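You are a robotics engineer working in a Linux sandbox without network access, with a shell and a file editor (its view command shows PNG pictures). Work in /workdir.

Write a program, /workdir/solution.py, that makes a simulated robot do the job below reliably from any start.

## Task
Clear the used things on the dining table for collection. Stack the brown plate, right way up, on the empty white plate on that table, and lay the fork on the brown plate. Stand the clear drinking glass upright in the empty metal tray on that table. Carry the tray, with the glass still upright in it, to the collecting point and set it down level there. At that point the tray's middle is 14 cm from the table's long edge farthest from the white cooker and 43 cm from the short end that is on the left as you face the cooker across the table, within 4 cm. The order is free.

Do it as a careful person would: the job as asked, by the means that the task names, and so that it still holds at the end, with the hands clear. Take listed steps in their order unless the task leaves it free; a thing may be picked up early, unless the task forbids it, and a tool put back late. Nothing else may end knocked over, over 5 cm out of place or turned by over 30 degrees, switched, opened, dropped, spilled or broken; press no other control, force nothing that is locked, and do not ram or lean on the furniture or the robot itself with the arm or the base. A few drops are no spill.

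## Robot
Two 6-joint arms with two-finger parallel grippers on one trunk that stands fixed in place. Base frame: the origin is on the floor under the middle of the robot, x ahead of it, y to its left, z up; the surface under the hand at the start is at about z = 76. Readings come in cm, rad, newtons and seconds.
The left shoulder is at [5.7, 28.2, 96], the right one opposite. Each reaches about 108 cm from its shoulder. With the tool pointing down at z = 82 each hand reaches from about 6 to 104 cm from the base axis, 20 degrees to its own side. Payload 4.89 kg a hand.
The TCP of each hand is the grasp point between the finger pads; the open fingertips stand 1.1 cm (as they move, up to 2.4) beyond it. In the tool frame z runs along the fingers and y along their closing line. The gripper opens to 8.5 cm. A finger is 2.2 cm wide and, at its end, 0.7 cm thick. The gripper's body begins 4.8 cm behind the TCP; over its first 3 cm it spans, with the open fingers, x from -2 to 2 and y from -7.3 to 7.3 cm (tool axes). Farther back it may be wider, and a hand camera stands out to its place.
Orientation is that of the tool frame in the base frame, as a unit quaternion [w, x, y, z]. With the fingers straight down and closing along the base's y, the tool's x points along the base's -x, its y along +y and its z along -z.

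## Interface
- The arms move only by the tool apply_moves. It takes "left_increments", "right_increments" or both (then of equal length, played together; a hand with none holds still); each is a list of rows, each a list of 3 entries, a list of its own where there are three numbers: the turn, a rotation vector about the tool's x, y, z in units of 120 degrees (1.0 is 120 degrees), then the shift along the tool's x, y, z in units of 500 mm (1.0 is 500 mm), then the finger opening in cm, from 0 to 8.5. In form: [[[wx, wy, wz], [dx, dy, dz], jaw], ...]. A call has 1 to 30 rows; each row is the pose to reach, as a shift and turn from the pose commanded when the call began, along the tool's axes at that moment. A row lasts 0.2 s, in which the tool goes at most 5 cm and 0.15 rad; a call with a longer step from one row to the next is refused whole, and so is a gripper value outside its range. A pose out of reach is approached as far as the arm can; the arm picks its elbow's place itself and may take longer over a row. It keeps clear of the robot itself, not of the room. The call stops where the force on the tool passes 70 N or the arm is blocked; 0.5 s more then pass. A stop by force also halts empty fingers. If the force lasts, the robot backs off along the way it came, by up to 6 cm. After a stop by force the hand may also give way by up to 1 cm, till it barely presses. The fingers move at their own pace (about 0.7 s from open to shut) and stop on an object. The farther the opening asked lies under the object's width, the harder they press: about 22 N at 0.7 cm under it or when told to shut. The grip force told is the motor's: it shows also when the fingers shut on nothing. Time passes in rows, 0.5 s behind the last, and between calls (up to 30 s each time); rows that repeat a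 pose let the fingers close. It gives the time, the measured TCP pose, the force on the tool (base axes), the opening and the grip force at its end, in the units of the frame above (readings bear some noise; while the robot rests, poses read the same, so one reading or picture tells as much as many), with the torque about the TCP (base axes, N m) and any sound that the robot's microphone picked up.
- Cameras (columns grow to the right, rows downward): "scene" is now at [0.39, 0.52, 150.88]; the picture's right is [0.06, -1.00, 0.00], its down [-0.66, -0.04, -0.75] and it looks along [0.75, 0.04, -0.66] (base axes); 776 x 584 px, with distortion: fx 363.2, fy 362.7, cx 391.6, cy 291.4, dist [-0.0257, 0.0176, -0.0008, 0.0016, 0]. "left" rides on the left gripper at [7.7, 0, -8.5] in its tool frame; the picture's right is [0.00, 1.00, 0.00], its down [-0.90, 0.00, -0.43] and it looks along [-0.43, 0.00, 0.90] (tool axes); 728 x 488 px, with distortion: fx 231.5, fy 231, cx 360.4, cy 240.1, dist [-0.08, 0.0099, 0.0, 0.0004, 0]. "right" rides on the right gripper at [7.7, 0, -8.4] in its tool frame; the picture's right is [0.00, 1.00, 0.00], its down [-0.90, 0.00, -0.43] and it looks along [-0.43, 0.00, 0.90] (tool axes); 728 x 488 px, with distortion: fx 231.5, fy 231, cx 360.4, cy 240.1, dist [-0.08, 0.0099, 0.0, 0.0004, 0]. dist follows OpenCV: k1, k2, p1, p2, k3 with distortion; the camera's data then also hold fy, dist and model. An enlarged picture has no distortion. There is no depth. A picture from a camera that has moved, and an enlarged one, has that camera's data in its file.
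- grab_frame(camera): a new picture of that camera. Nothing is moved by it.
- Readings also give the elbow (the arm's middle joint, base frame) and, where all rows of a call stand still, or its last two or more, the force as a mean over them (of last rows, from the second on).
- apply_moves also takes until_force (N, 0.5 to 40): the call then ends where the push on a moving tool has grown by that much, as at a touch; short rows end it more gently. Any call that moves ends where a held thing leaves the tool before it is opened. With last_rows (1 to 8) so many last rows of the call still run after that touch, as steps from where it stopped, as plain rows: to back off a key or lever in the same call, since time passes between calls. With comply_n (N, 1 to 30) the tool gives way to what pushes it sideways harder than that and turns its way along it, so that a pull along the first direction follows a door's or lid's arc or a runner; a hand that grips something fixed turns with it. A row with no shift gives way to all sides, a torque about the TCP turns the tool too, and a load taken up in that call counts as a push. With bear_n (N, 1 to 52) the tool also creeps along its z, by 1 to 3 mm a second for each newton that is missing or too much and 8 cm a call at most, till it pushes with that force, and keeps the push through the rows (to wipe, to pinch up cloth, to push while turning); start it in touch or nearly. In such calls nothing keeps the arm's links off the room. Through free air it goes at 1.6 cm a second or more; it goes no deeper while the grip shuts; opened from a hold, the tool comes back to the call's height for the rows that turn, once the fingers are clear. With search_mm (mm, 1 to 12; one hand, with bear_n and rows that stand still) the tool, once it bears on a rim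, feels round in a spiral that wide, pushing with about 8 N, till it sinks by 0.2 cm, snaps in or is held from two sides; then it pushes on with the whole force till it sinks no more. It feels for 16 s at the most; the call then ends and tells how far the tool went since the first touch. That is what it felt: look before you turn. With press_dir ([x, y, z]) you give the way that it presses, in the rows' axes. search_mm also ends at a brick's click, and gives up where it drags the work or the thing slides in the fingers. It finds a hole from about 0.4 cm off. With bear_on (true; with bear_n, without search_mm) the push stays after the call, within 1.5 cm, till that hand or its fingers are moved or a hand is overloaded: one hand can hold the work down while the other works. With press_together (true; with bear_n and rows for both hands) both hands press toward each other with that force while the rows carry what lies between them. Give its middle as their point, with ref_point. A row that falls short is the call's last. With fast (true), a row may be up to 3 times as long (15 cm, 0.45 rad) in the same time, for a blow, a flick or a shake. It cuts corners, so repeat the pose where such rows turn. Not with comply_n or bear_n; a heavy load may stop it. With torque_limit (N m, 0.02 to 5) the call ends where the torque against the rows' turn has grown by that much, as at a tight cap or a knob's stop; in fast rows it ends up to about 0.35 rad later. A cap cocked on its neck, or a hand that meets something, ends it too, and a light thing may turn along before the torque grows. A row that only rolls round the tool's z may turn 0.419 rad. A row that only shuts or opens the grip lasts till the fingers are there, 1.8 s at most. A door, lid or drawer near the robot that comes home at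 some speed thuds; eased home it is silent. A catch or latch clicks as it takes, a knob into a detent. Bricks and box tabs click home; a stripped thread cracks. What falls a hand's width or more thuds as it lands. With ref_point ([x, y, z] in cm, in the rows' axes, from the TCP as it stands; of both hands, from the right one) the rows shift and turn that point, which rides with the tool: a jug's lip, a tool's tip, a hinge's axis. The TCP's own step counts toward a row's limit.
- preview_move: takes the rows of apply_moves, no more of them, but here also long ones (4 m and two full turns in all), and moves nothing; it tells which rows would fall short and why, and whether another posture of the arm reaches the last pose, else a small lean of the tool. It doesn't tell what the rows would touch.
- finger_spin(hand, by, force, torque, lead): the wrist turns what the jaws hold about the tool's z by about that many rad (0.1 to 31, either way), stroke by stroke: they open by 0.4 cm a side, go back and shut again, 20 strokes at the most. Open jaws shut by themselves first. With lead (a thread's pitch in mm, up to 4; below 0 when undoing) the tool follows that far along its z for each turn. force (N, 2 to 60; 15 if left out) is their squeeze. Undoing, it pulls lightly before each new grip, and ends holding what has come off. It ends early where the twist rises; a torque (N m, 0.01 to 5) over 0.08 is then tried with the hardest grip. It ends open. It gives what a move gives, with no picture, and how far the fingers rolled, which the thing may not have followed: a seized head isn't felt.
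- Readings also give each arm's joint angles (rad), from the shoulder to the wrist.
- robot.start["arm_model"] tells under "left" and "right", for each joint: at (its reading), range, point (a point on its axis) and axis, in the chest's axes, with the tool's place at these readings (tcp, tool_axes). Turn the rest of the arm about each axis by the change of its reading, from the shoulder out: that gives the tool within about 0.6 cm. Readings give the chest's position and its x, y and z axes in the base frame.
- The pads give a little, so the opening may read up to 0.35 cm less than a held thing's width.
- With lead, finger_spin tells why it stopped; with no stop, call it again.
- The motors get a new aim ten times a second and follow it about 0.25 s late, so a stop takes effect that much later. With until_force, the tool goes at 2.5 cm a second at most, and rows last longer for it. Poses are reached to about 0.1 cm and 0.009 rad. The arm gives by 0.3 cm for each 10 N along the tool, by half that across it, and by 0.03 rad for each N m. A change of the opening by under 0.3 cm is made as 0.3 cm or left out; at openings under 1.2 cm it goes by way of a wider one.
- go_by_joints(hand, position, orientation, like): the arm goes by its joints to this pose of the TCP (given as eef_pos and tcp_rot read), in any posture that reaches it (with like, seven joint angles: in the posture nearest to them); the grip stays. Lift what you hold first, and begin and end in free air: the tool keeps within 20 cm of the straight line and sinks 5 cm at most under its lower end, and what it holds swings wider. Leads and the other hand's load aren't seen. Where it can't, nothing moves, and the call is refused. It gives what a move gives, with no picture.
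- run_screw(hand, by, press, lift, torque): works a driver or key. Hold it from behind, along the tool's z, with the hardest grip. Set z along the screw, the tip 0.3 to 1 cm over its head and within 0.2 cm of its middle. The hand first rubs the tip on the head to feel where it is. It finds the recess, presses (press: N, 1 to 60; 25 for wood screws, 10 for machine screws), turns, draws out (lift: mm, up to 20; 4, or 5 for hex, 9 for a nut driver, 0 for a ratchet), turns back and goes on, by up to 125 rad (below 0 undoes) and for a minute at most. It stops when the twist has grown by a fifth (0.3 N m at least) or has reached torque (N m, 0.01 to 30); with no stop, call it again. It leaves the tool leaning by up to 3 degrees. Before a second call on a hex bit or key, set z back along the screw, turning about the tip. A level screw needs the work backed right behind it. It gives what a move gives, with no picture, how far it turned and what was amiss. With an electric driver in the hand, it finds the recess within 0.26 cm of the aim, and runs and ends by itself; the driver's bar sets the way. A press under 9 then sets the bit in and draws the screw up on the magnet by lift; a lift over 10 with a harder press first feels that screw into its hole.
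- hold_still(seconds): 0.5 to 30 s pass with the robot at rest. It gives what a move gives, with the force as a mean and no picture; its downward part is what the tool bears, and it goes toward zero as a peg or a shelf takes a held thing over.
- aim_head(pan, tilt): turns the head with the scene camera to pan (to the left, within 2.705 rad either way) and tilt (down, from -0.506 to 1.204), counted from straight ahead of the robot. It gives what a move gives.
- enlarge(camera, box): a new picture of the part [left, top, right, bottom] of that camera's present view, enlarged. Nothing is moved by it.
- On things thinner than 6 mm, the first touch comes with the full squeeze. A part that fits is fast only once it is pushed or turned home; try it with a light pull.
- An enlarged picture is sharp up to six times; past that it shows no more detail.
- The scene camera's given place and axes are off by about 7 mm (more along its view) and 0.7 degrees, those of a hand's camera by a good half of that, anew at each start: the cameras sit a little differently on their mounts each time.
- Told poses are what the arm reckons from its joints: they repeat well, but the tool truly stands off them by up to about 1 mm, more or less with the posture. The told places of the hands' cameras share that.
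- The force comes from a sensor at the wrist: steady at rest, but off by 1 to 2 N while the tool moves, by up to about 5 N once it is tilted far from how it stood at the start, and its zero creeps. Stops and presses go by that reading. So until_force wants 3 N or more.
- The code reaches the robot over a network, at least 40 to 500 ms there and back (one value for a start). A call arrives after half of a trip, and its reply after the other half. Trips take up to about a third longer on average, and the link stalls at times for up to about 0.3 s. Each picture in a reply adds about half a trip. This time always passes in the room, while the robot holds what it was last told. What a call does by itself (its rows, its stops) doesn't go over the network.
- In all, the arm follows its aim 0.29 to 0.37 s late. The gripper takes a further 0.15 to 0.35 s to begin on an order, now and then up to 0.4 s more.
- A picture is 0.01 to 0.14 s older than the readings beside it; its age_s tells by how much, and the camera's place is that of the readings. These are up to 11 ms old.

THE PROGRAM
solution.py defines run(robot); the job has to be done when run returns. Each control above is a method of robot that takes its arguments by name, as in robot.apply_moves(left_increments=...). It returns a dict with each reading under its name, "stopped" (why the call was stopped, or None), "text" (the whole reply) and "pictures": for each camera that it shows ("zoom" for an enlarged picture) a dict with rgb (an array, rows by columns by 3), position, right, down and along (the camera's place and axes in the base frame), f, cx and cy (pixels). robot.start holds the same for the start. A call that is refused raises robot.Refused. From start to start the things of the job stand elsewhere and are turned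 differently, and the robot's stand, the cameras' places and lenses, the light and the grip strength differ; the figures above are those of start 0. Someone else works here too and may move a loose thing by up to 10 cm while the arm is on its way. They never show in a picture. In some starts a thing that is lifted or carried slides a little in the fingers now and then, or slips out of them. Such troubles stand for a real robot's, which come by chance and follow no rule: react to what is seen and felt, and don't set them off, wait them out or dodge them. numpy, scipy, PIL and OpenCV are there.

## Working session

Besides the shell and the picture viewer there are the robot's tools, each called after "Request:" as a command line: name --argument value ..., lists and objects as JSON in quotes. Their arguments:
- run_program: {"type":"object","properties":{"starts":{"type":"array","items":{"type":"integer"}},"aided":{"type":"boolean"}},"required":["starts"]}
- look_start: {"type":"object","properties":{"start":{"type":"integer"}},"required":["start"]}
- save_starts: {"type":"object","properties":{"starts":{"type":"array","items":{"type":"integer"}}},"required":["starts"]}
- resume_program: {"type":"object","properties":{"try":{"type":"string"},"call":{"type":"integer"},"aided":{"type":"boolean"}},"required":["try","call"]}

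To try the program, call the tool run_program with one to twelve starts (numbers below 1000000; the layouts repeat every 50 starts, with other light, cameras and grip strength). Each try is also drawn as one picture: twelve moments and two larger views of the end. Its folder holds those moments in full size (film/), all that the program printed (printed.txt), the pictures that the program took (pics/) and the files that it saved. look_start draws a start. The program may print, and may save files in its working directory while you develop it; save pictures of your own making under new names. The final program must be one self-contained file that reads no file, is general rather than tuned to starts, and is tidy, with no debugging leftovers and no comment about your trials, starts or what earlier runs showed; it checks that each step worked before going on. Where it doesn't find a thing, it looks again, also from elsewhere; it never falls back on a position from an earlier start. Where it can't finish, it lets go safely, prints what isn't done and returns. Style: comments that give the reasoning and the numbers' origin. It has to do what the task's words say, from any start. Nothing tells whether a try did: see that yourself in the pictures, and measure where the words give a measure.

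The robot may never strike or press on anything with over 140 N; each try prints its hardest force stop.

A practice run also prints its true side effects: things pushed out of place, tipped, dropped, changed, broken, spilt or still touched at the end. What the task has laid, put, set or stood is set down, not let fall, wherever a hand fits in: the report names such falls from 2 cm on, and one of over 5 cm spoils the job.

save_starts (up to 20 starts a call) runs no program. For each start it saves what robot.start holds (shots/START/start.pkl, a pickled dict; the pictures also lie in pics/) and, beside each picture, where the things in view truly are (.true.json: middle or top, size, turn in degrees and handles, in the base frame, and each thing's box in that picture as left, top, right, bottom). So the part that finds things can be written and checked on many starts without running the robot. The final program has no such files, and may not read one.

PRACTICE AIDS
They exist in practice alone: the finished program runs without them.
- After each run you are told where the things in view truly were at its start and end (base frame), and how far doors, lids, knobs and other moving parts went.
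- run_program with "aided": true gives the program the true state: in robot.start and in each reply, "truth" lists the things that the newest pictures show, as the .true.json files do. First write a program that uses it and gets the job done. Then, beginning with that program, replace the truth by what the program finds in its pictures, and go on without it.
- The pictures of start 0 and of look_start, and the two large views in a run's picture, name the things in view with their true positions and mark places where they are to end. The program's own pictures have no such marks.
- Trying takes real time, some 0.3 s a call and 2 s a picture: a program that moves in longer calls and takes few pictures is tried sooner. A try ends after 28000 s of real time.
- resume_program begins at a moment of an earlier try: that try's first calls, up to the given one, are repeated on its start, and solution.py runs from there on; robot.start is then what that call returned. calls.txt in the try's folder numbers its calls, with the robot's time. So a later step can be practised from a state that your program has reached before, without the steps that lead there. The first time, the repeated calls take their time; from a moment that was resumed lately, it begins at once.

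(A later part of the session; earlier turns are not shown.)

View /tmp/o.png

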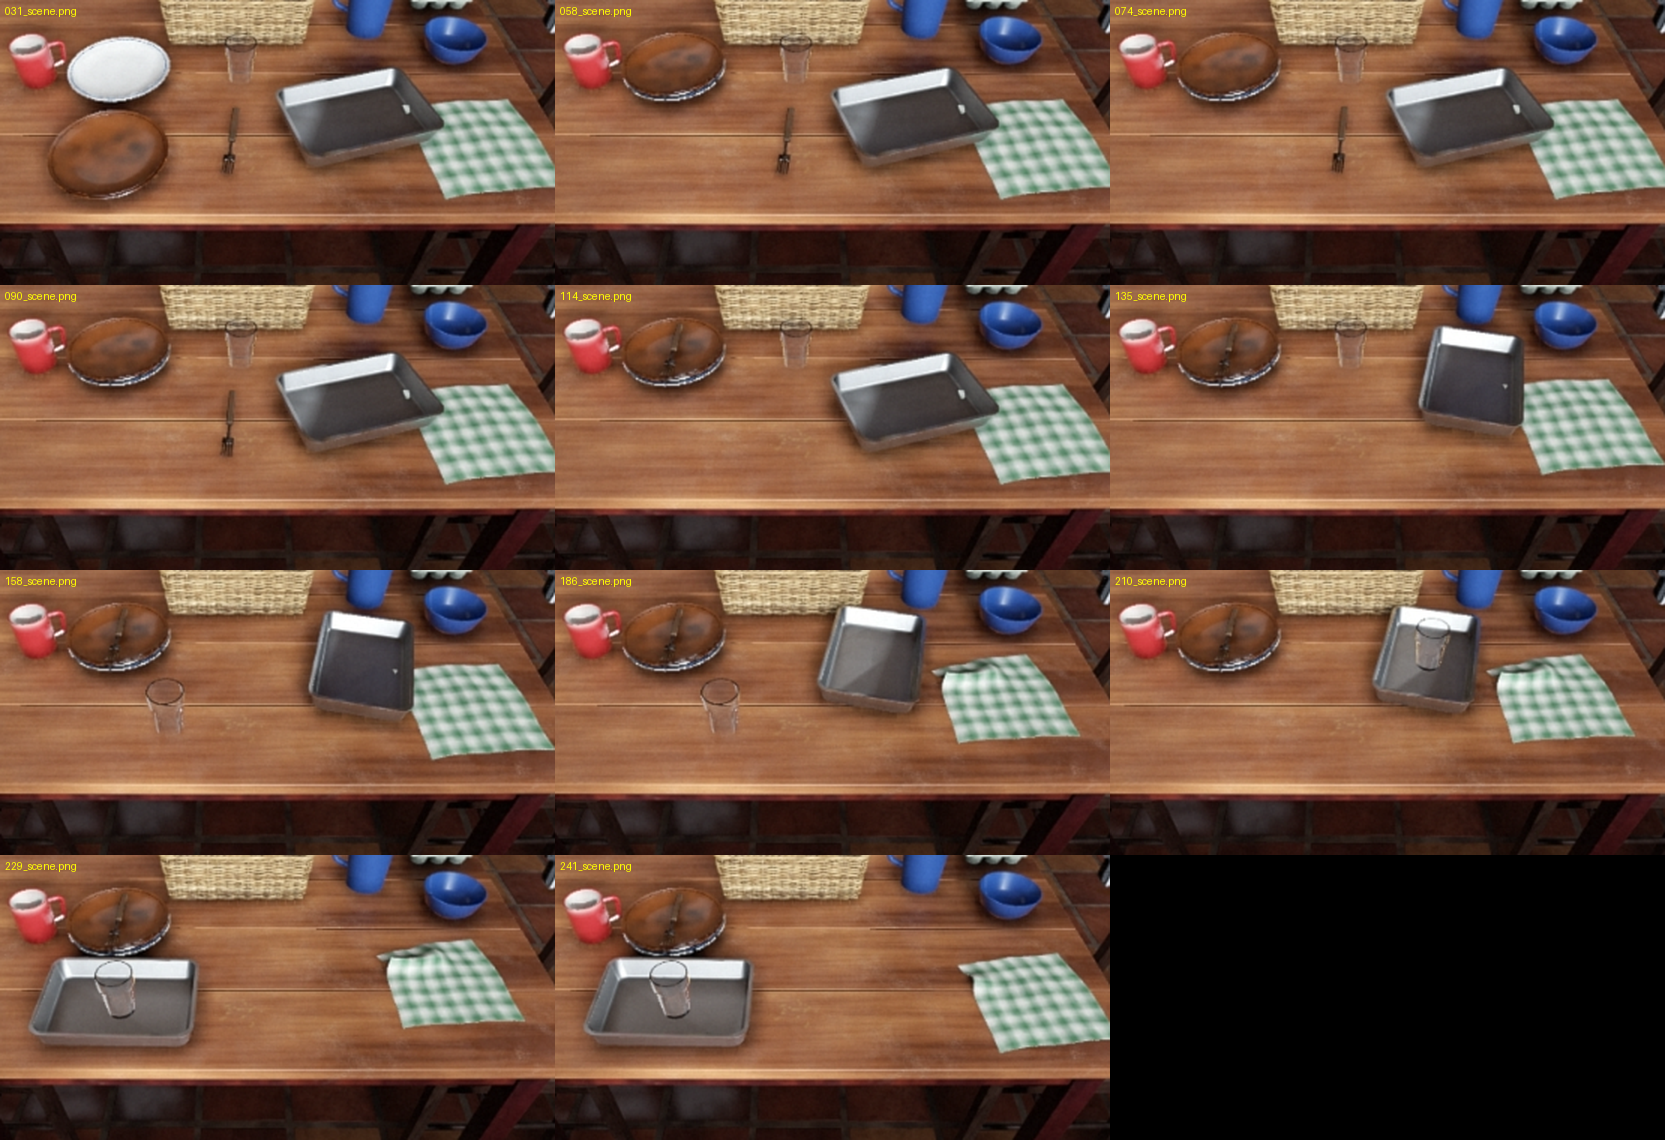

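Request:
run_program --starts '[620,622,624,629]'

```text
start 620: the program ran to its end; ended at 278 s after 125 calls; force stops 0; side effects: none; picture: runs/064_start620/film.png
truly, at the start (base frame, cm): plate middle [63.4, 11.3, 77.4], turned 60.0 degrees; plate middle [91.0, 26.0, 77.4], turned -90.0 degrees; fork middle [66.9, -9.9, 76.4], turned 177.0 degrees; glass middle [93.6, -2.7, 80.7], turned -12.0 degrees; baking tin middle [69.8, -24.8, 78.2], turned 12.0 degrees; dinner place top [70.0, 30.0, 76.0], turned -90.0 degrees; green napkin middle [70.2, -48.1, 76.1], its own corners [[56.3, -37.5, 76.1], [59.2, -61.2, 76.1], [83.2, -58.5, 76.1], [80.3, -34.8, 76.6]], 100% lying open; mug middle [90.8, 42.5, 80.6], turned -60.0 degrees
truly, at the end (base frame, cm): plate middle [90.7, 25.8, 78.3], turned 71.0 degrees; plate middle [91.0, 26.0, 77.4], turned -90.0 degrees; fork middle [90.1, 25.6, 79.2], turned 180.0 degrees; glass middle [67.2, 22.0, 81.1], turned 72.0 degrees; baking tin middle [67.2, 21.2, 78.2], turned 91.0 degrees; dinner place top [70.0, 30.0, 76.0], turned -90.0 degrees; green napkin middle [70.2, -48.1, 76.1], its own corners [[56.3, -37.5, 76.1], [59.2, -61.2, 76.1], [83.2, -58.5, 76.1], [80.3, -34.8, 76.6]], 100% lying open
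Done.

start 622: the program ran to its end; ended at 393 s after 174 calls; force stops 0; side effects: none; picture: runs/064_start622/film.png
truly, at the start (base frame, cm): plate middle [60.0, 21.0, 77.4], turned -90.0 degrees; plate middle [86.0, 31.0, 77.4], turned -90.0 degrees; fork middle [68.7, 2.6, 76.4], turned 14.0 degrees; glass middle [86.9, 2.6, 80.7], turned 147.0 degrees; baking tin middle [73.8, -25.1, 78.3], turned 99.0 degrees; dinner place top [65.0, 35.0, 76.0], turned -90.0 degrees; green napkin middle [65.2, -43.1, 76.1], its own corners [[51.3, -32.4, 76.1], [54.2, -56.2, 76.1], [78.2, -53.5, 76.1], [75.3, -29.8, 76.6]], 100% lying open
truly, at the end (base frame, cm): plate middle [85.6, 30.8, 78.3], turned -62.0 degrees; plate middle [86.0, 31.0, 77.4], turned -90.0 degrees; fork middle [85.5, 30.5, 79.2], turned 15.0 degrees; glass middle [62.4, 27.0, 81.1], turned 70.0 degrees; baking tin middle [62.3, 26.9, 78.2], turned 90.0 degrees; dinner place top [65.0, 35.0, 76.0], turned -90.0 degrees; green napkin middle [65.1, -43.0, 76.1], its own corners [[51.1, -32.8, 76.1], [54.8, -56.4, 76.1], [78.6, -52.3, 76.1], [74.4, -30.0, 76.6]], 100% lying open; mug middle [85.8, 47.5, 80.6], turned -60.0 degrees
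truly, parts that move: egg box lid turns from 0 (shut) to 150 (open) degrees: -0 at the start, -0 to -0 on the way, -0 at the end
Done.

start 624: the program ran to its end; ended at 296 s after 124 calls; force stops 0; side effects: none; picture: runs/064_start624/film.png
truly, at the start (base frame, cm): plate middle [60.0, 16.0, 77.4], turned -90.0 degrees; plate middle [86.0, 26.0, 77.4], turned -90.0 degrees; fork middle [62.4, -5.4, 76.4], turned -136.0 degrees; glass middle [87.0, -13.7, 80.7], turned -93.0 degrees; baking tin middle [64.4, -25.1, 78.2], turned 2.0 degrees; dinner place top [65.0, 30.0, 76.0], turned -90.0 degrees; green napkin middle [65.2, -48.1, 76.1], its own corners [[51.3, -37.4, 76.1], [54.2, -61.2, 76.1], [78.2, -58.5, 76.1], [75.3, -34.8, 76.6]], 100% lying open; mug middle [85.8, 42.5, 80.6], turned -60.0 degrees; milk jug middle [106.1, -30.1, 83.5], turned -120.0 degrees; bowl middle [94.0, -50.0, 79.1], turned -90.0 degrees
truly, at the end (base frame, cm): plate middle [85.7, 26.1, 78.3], turned -78.0 degrees; plate middle [86.0, 26.0, 77.4], turned -90.0 degrees; fork middle [85.4, 26.0, 79.3], turned -135.0 degrees; glass middle [62.6, 21.8, 81.1], turned -5.0 degrees; baking tin middle [62.7, 22.1, 78.2], turned 90.0 degrees; dinner place top [65.0, 30.0, 76.0], turned -90.0 degrees; green napkin middle [65.2, -48.1, 76.1], its own corners [[51.3, -37.4, 76.1], [54.2, -61.2, 76.1], [78.2, -58.5, 76.1], [75.3, -34.8, 76.6]], 100% lying open; mug middle [85.8, 42.5, 80.6], turned -60.0 degrees
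Done.

start 629: the program ran to its end; ended at 229 s after 110 calls; force stops 0; side effects: none; picture: runs/064_start629/film.png
truly, at the start (base frame, cm): plate middle [66.3, 16.3, 77.4], turned -180.0 degrees; plate middle [91.0, 21.0, 77.4], turned -90.0 degrees; fork middle [74.9, -6.3, 76.4], turned -173.0 degrees; glass middle [88.8, 1.8, 80.7], turned 109.0 degrees; baking tin middle [78.9, -27.0, 78.2], turned -168.0 degrees; dinner place top [70.0, 25.0, 76.0], turned -90.0 degrees; mug middle [90.8, 37.5, 80.6], turned -60.0 degrees
truly, at the end (base frame, cm): plate middle [90.7, 20.9, 78.3], turned -167.0 degrees; plate middle [91.0, 21.0, 77.4], turned -90.0 degrees; fork middle [90.4, 20.7, 79.3], turned 180.0 degrees; glass middle [67.5, 16.7, 81.1], turned 8.0 degrees; baking tin middle [67.1, 16.7, 78.2], turned 90.0 degrees; dinner place top [70.0, 25.0, 76.0], turned -90.0 degrees; green napkin middle [70.2, -53.1, 76.1], its own corners [[56.3, -42.5, 76.1], [59.2, -66.2, 76.1], [83.2, -63.5, 76.1], [80.3, -39.8, 76.6]], 100% lying open
Done.
```

```bash
cd /workdir && cat > /tmp/sheet.py <<'E'
import sys,glob
from PIL import Image, ImageDraw
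runs=sys.argv[2:]; w,h,n=370,190,5
rows=[]
for r in runs:
    fs=sorted(glob.glob(f'/workdir/runs/{r}/pics/*_scene.png'))[2:]
    rows+= [(r,fs[i:i+n]) for i in range(0,len(fs),n)]
o=Image.new('RGB',(w*n,h*len(rows)))
for j,(r,fs) in enumerate(rows):
    for i,f in enumerate(fs):
        im=Image.open(f).convert('RGB').crop((230,200,600,390))
        ImageDraw.Draw(im).text((5,5),r[-3:]+' '+f.split('/')[-1][:3],fill=(255,255,0)); o.paste(im,(w*i,h*j))
o.save(sys.argv[1])
E
python3 /tmp/sheet.py /tmp/s1.png 064_start620 064_start622 064_start624; python3 /tmp/sheet.py /tmp/s2.png 062_start649 062_start612 062_start614; cmp solution.py runs/064_start629/solution.py && echo same; grep -n "open(\|pickle\|truth" solution.py
```

```text
same
```

View /tmp/s1.png

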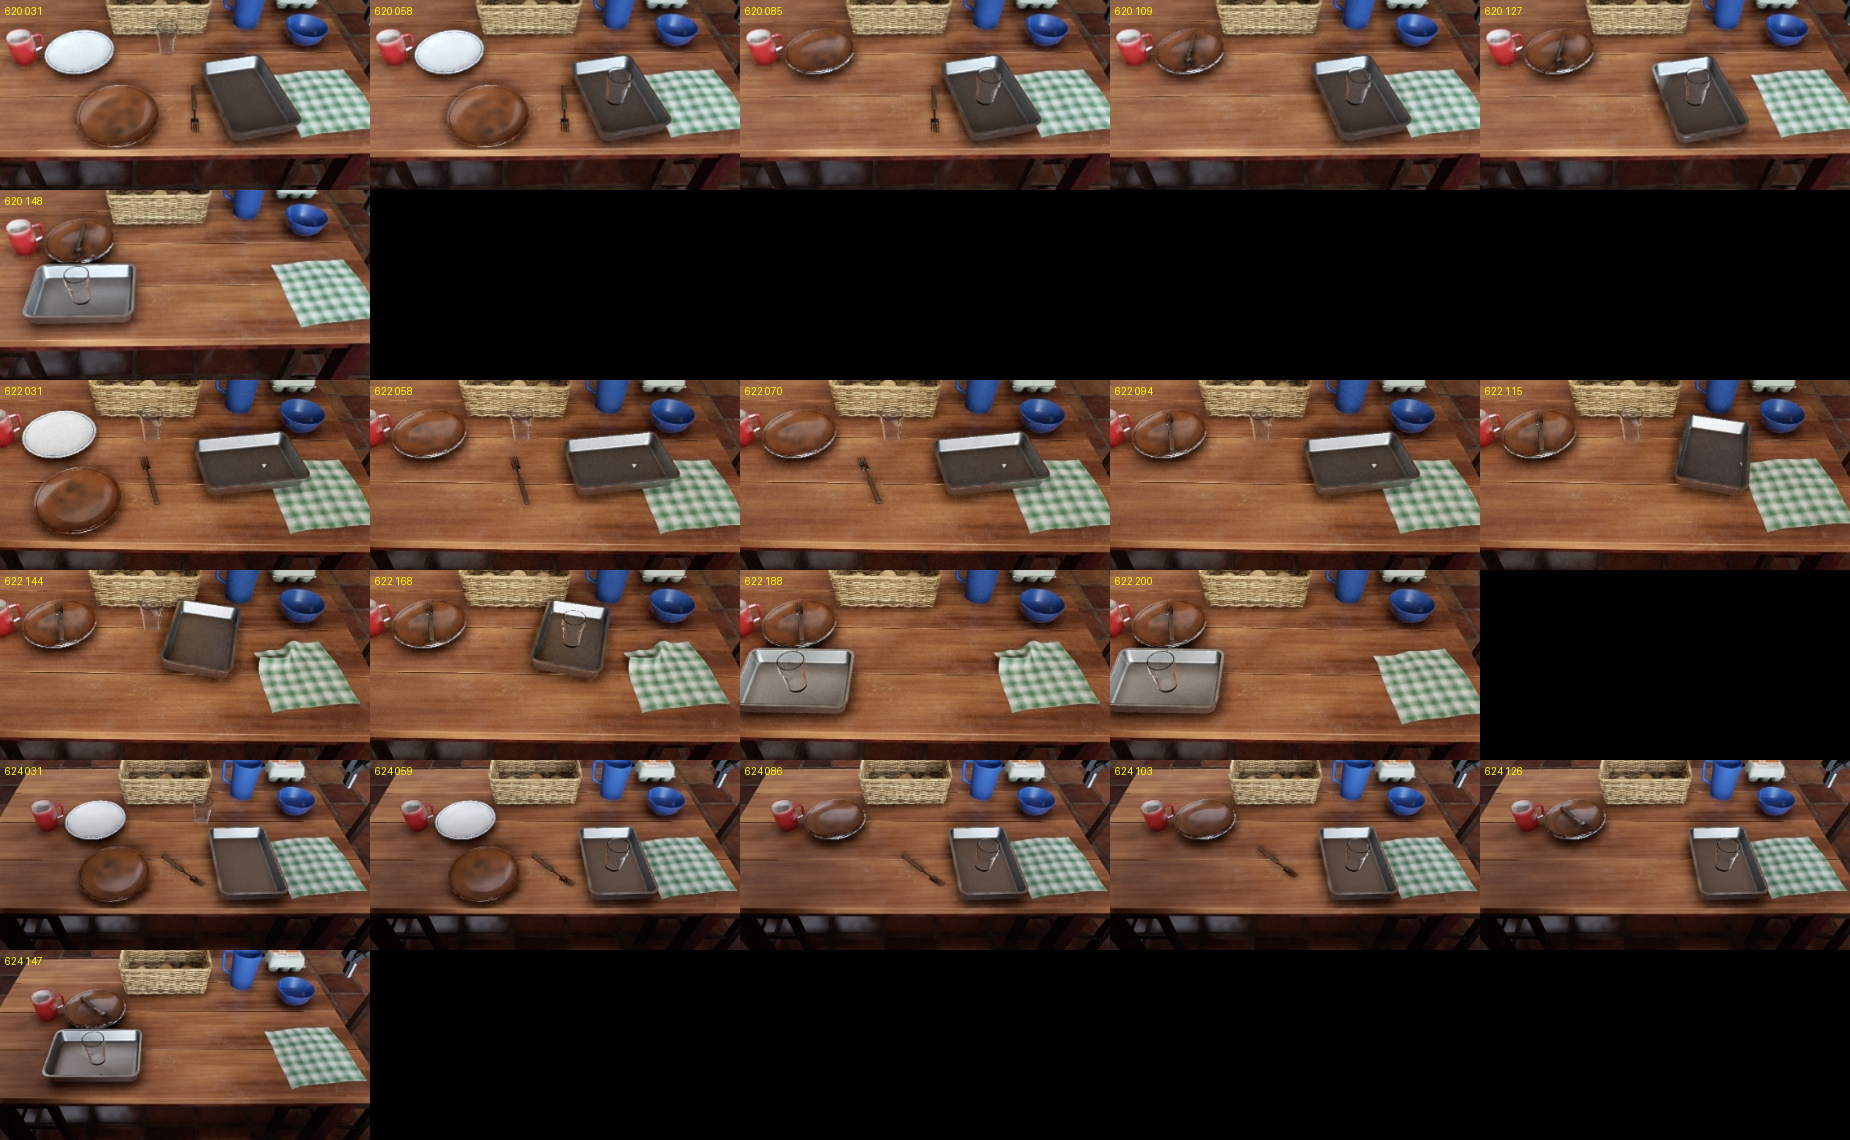

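View /tmp/s2.png

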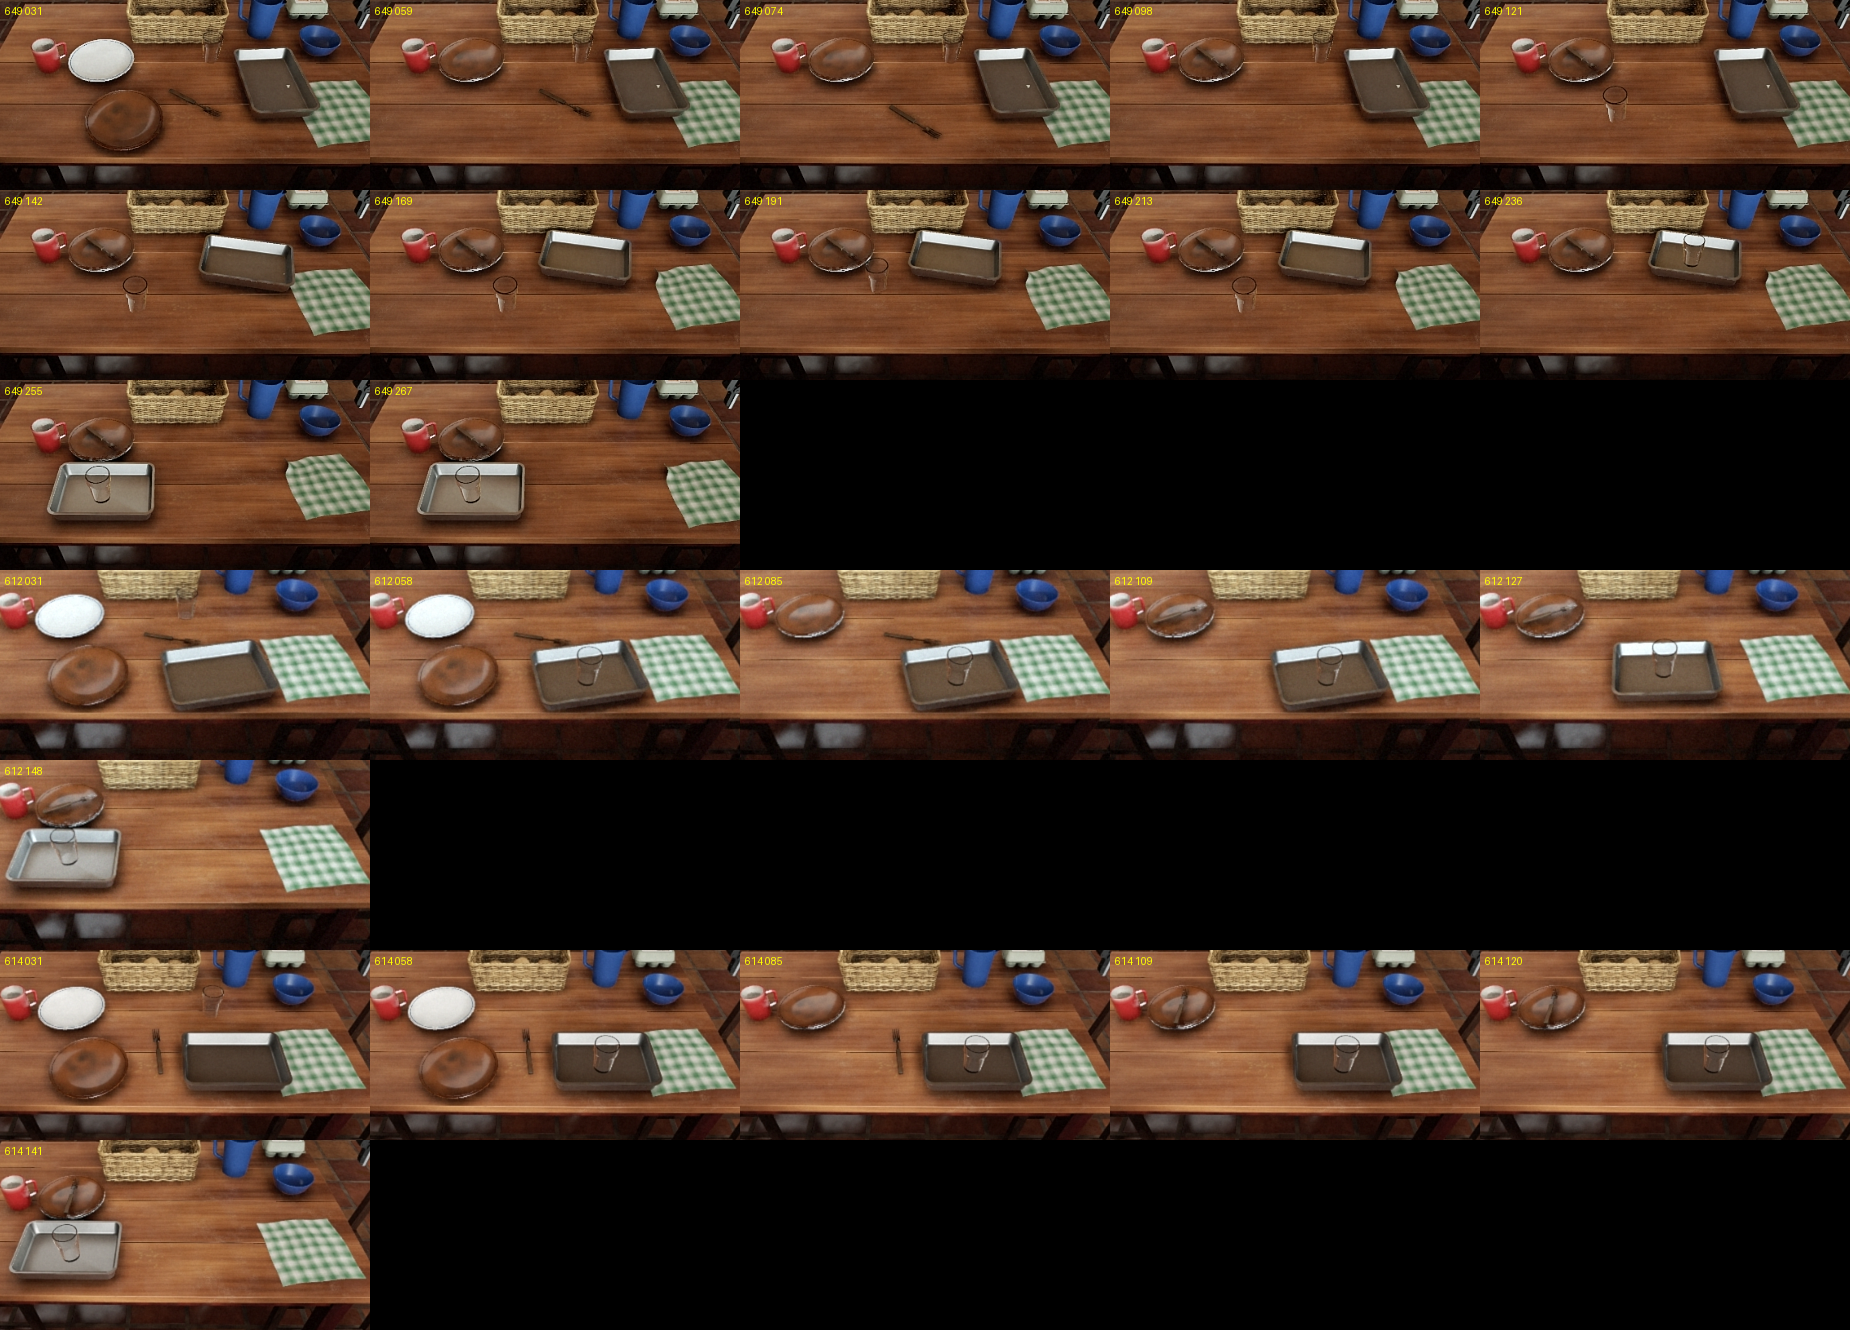

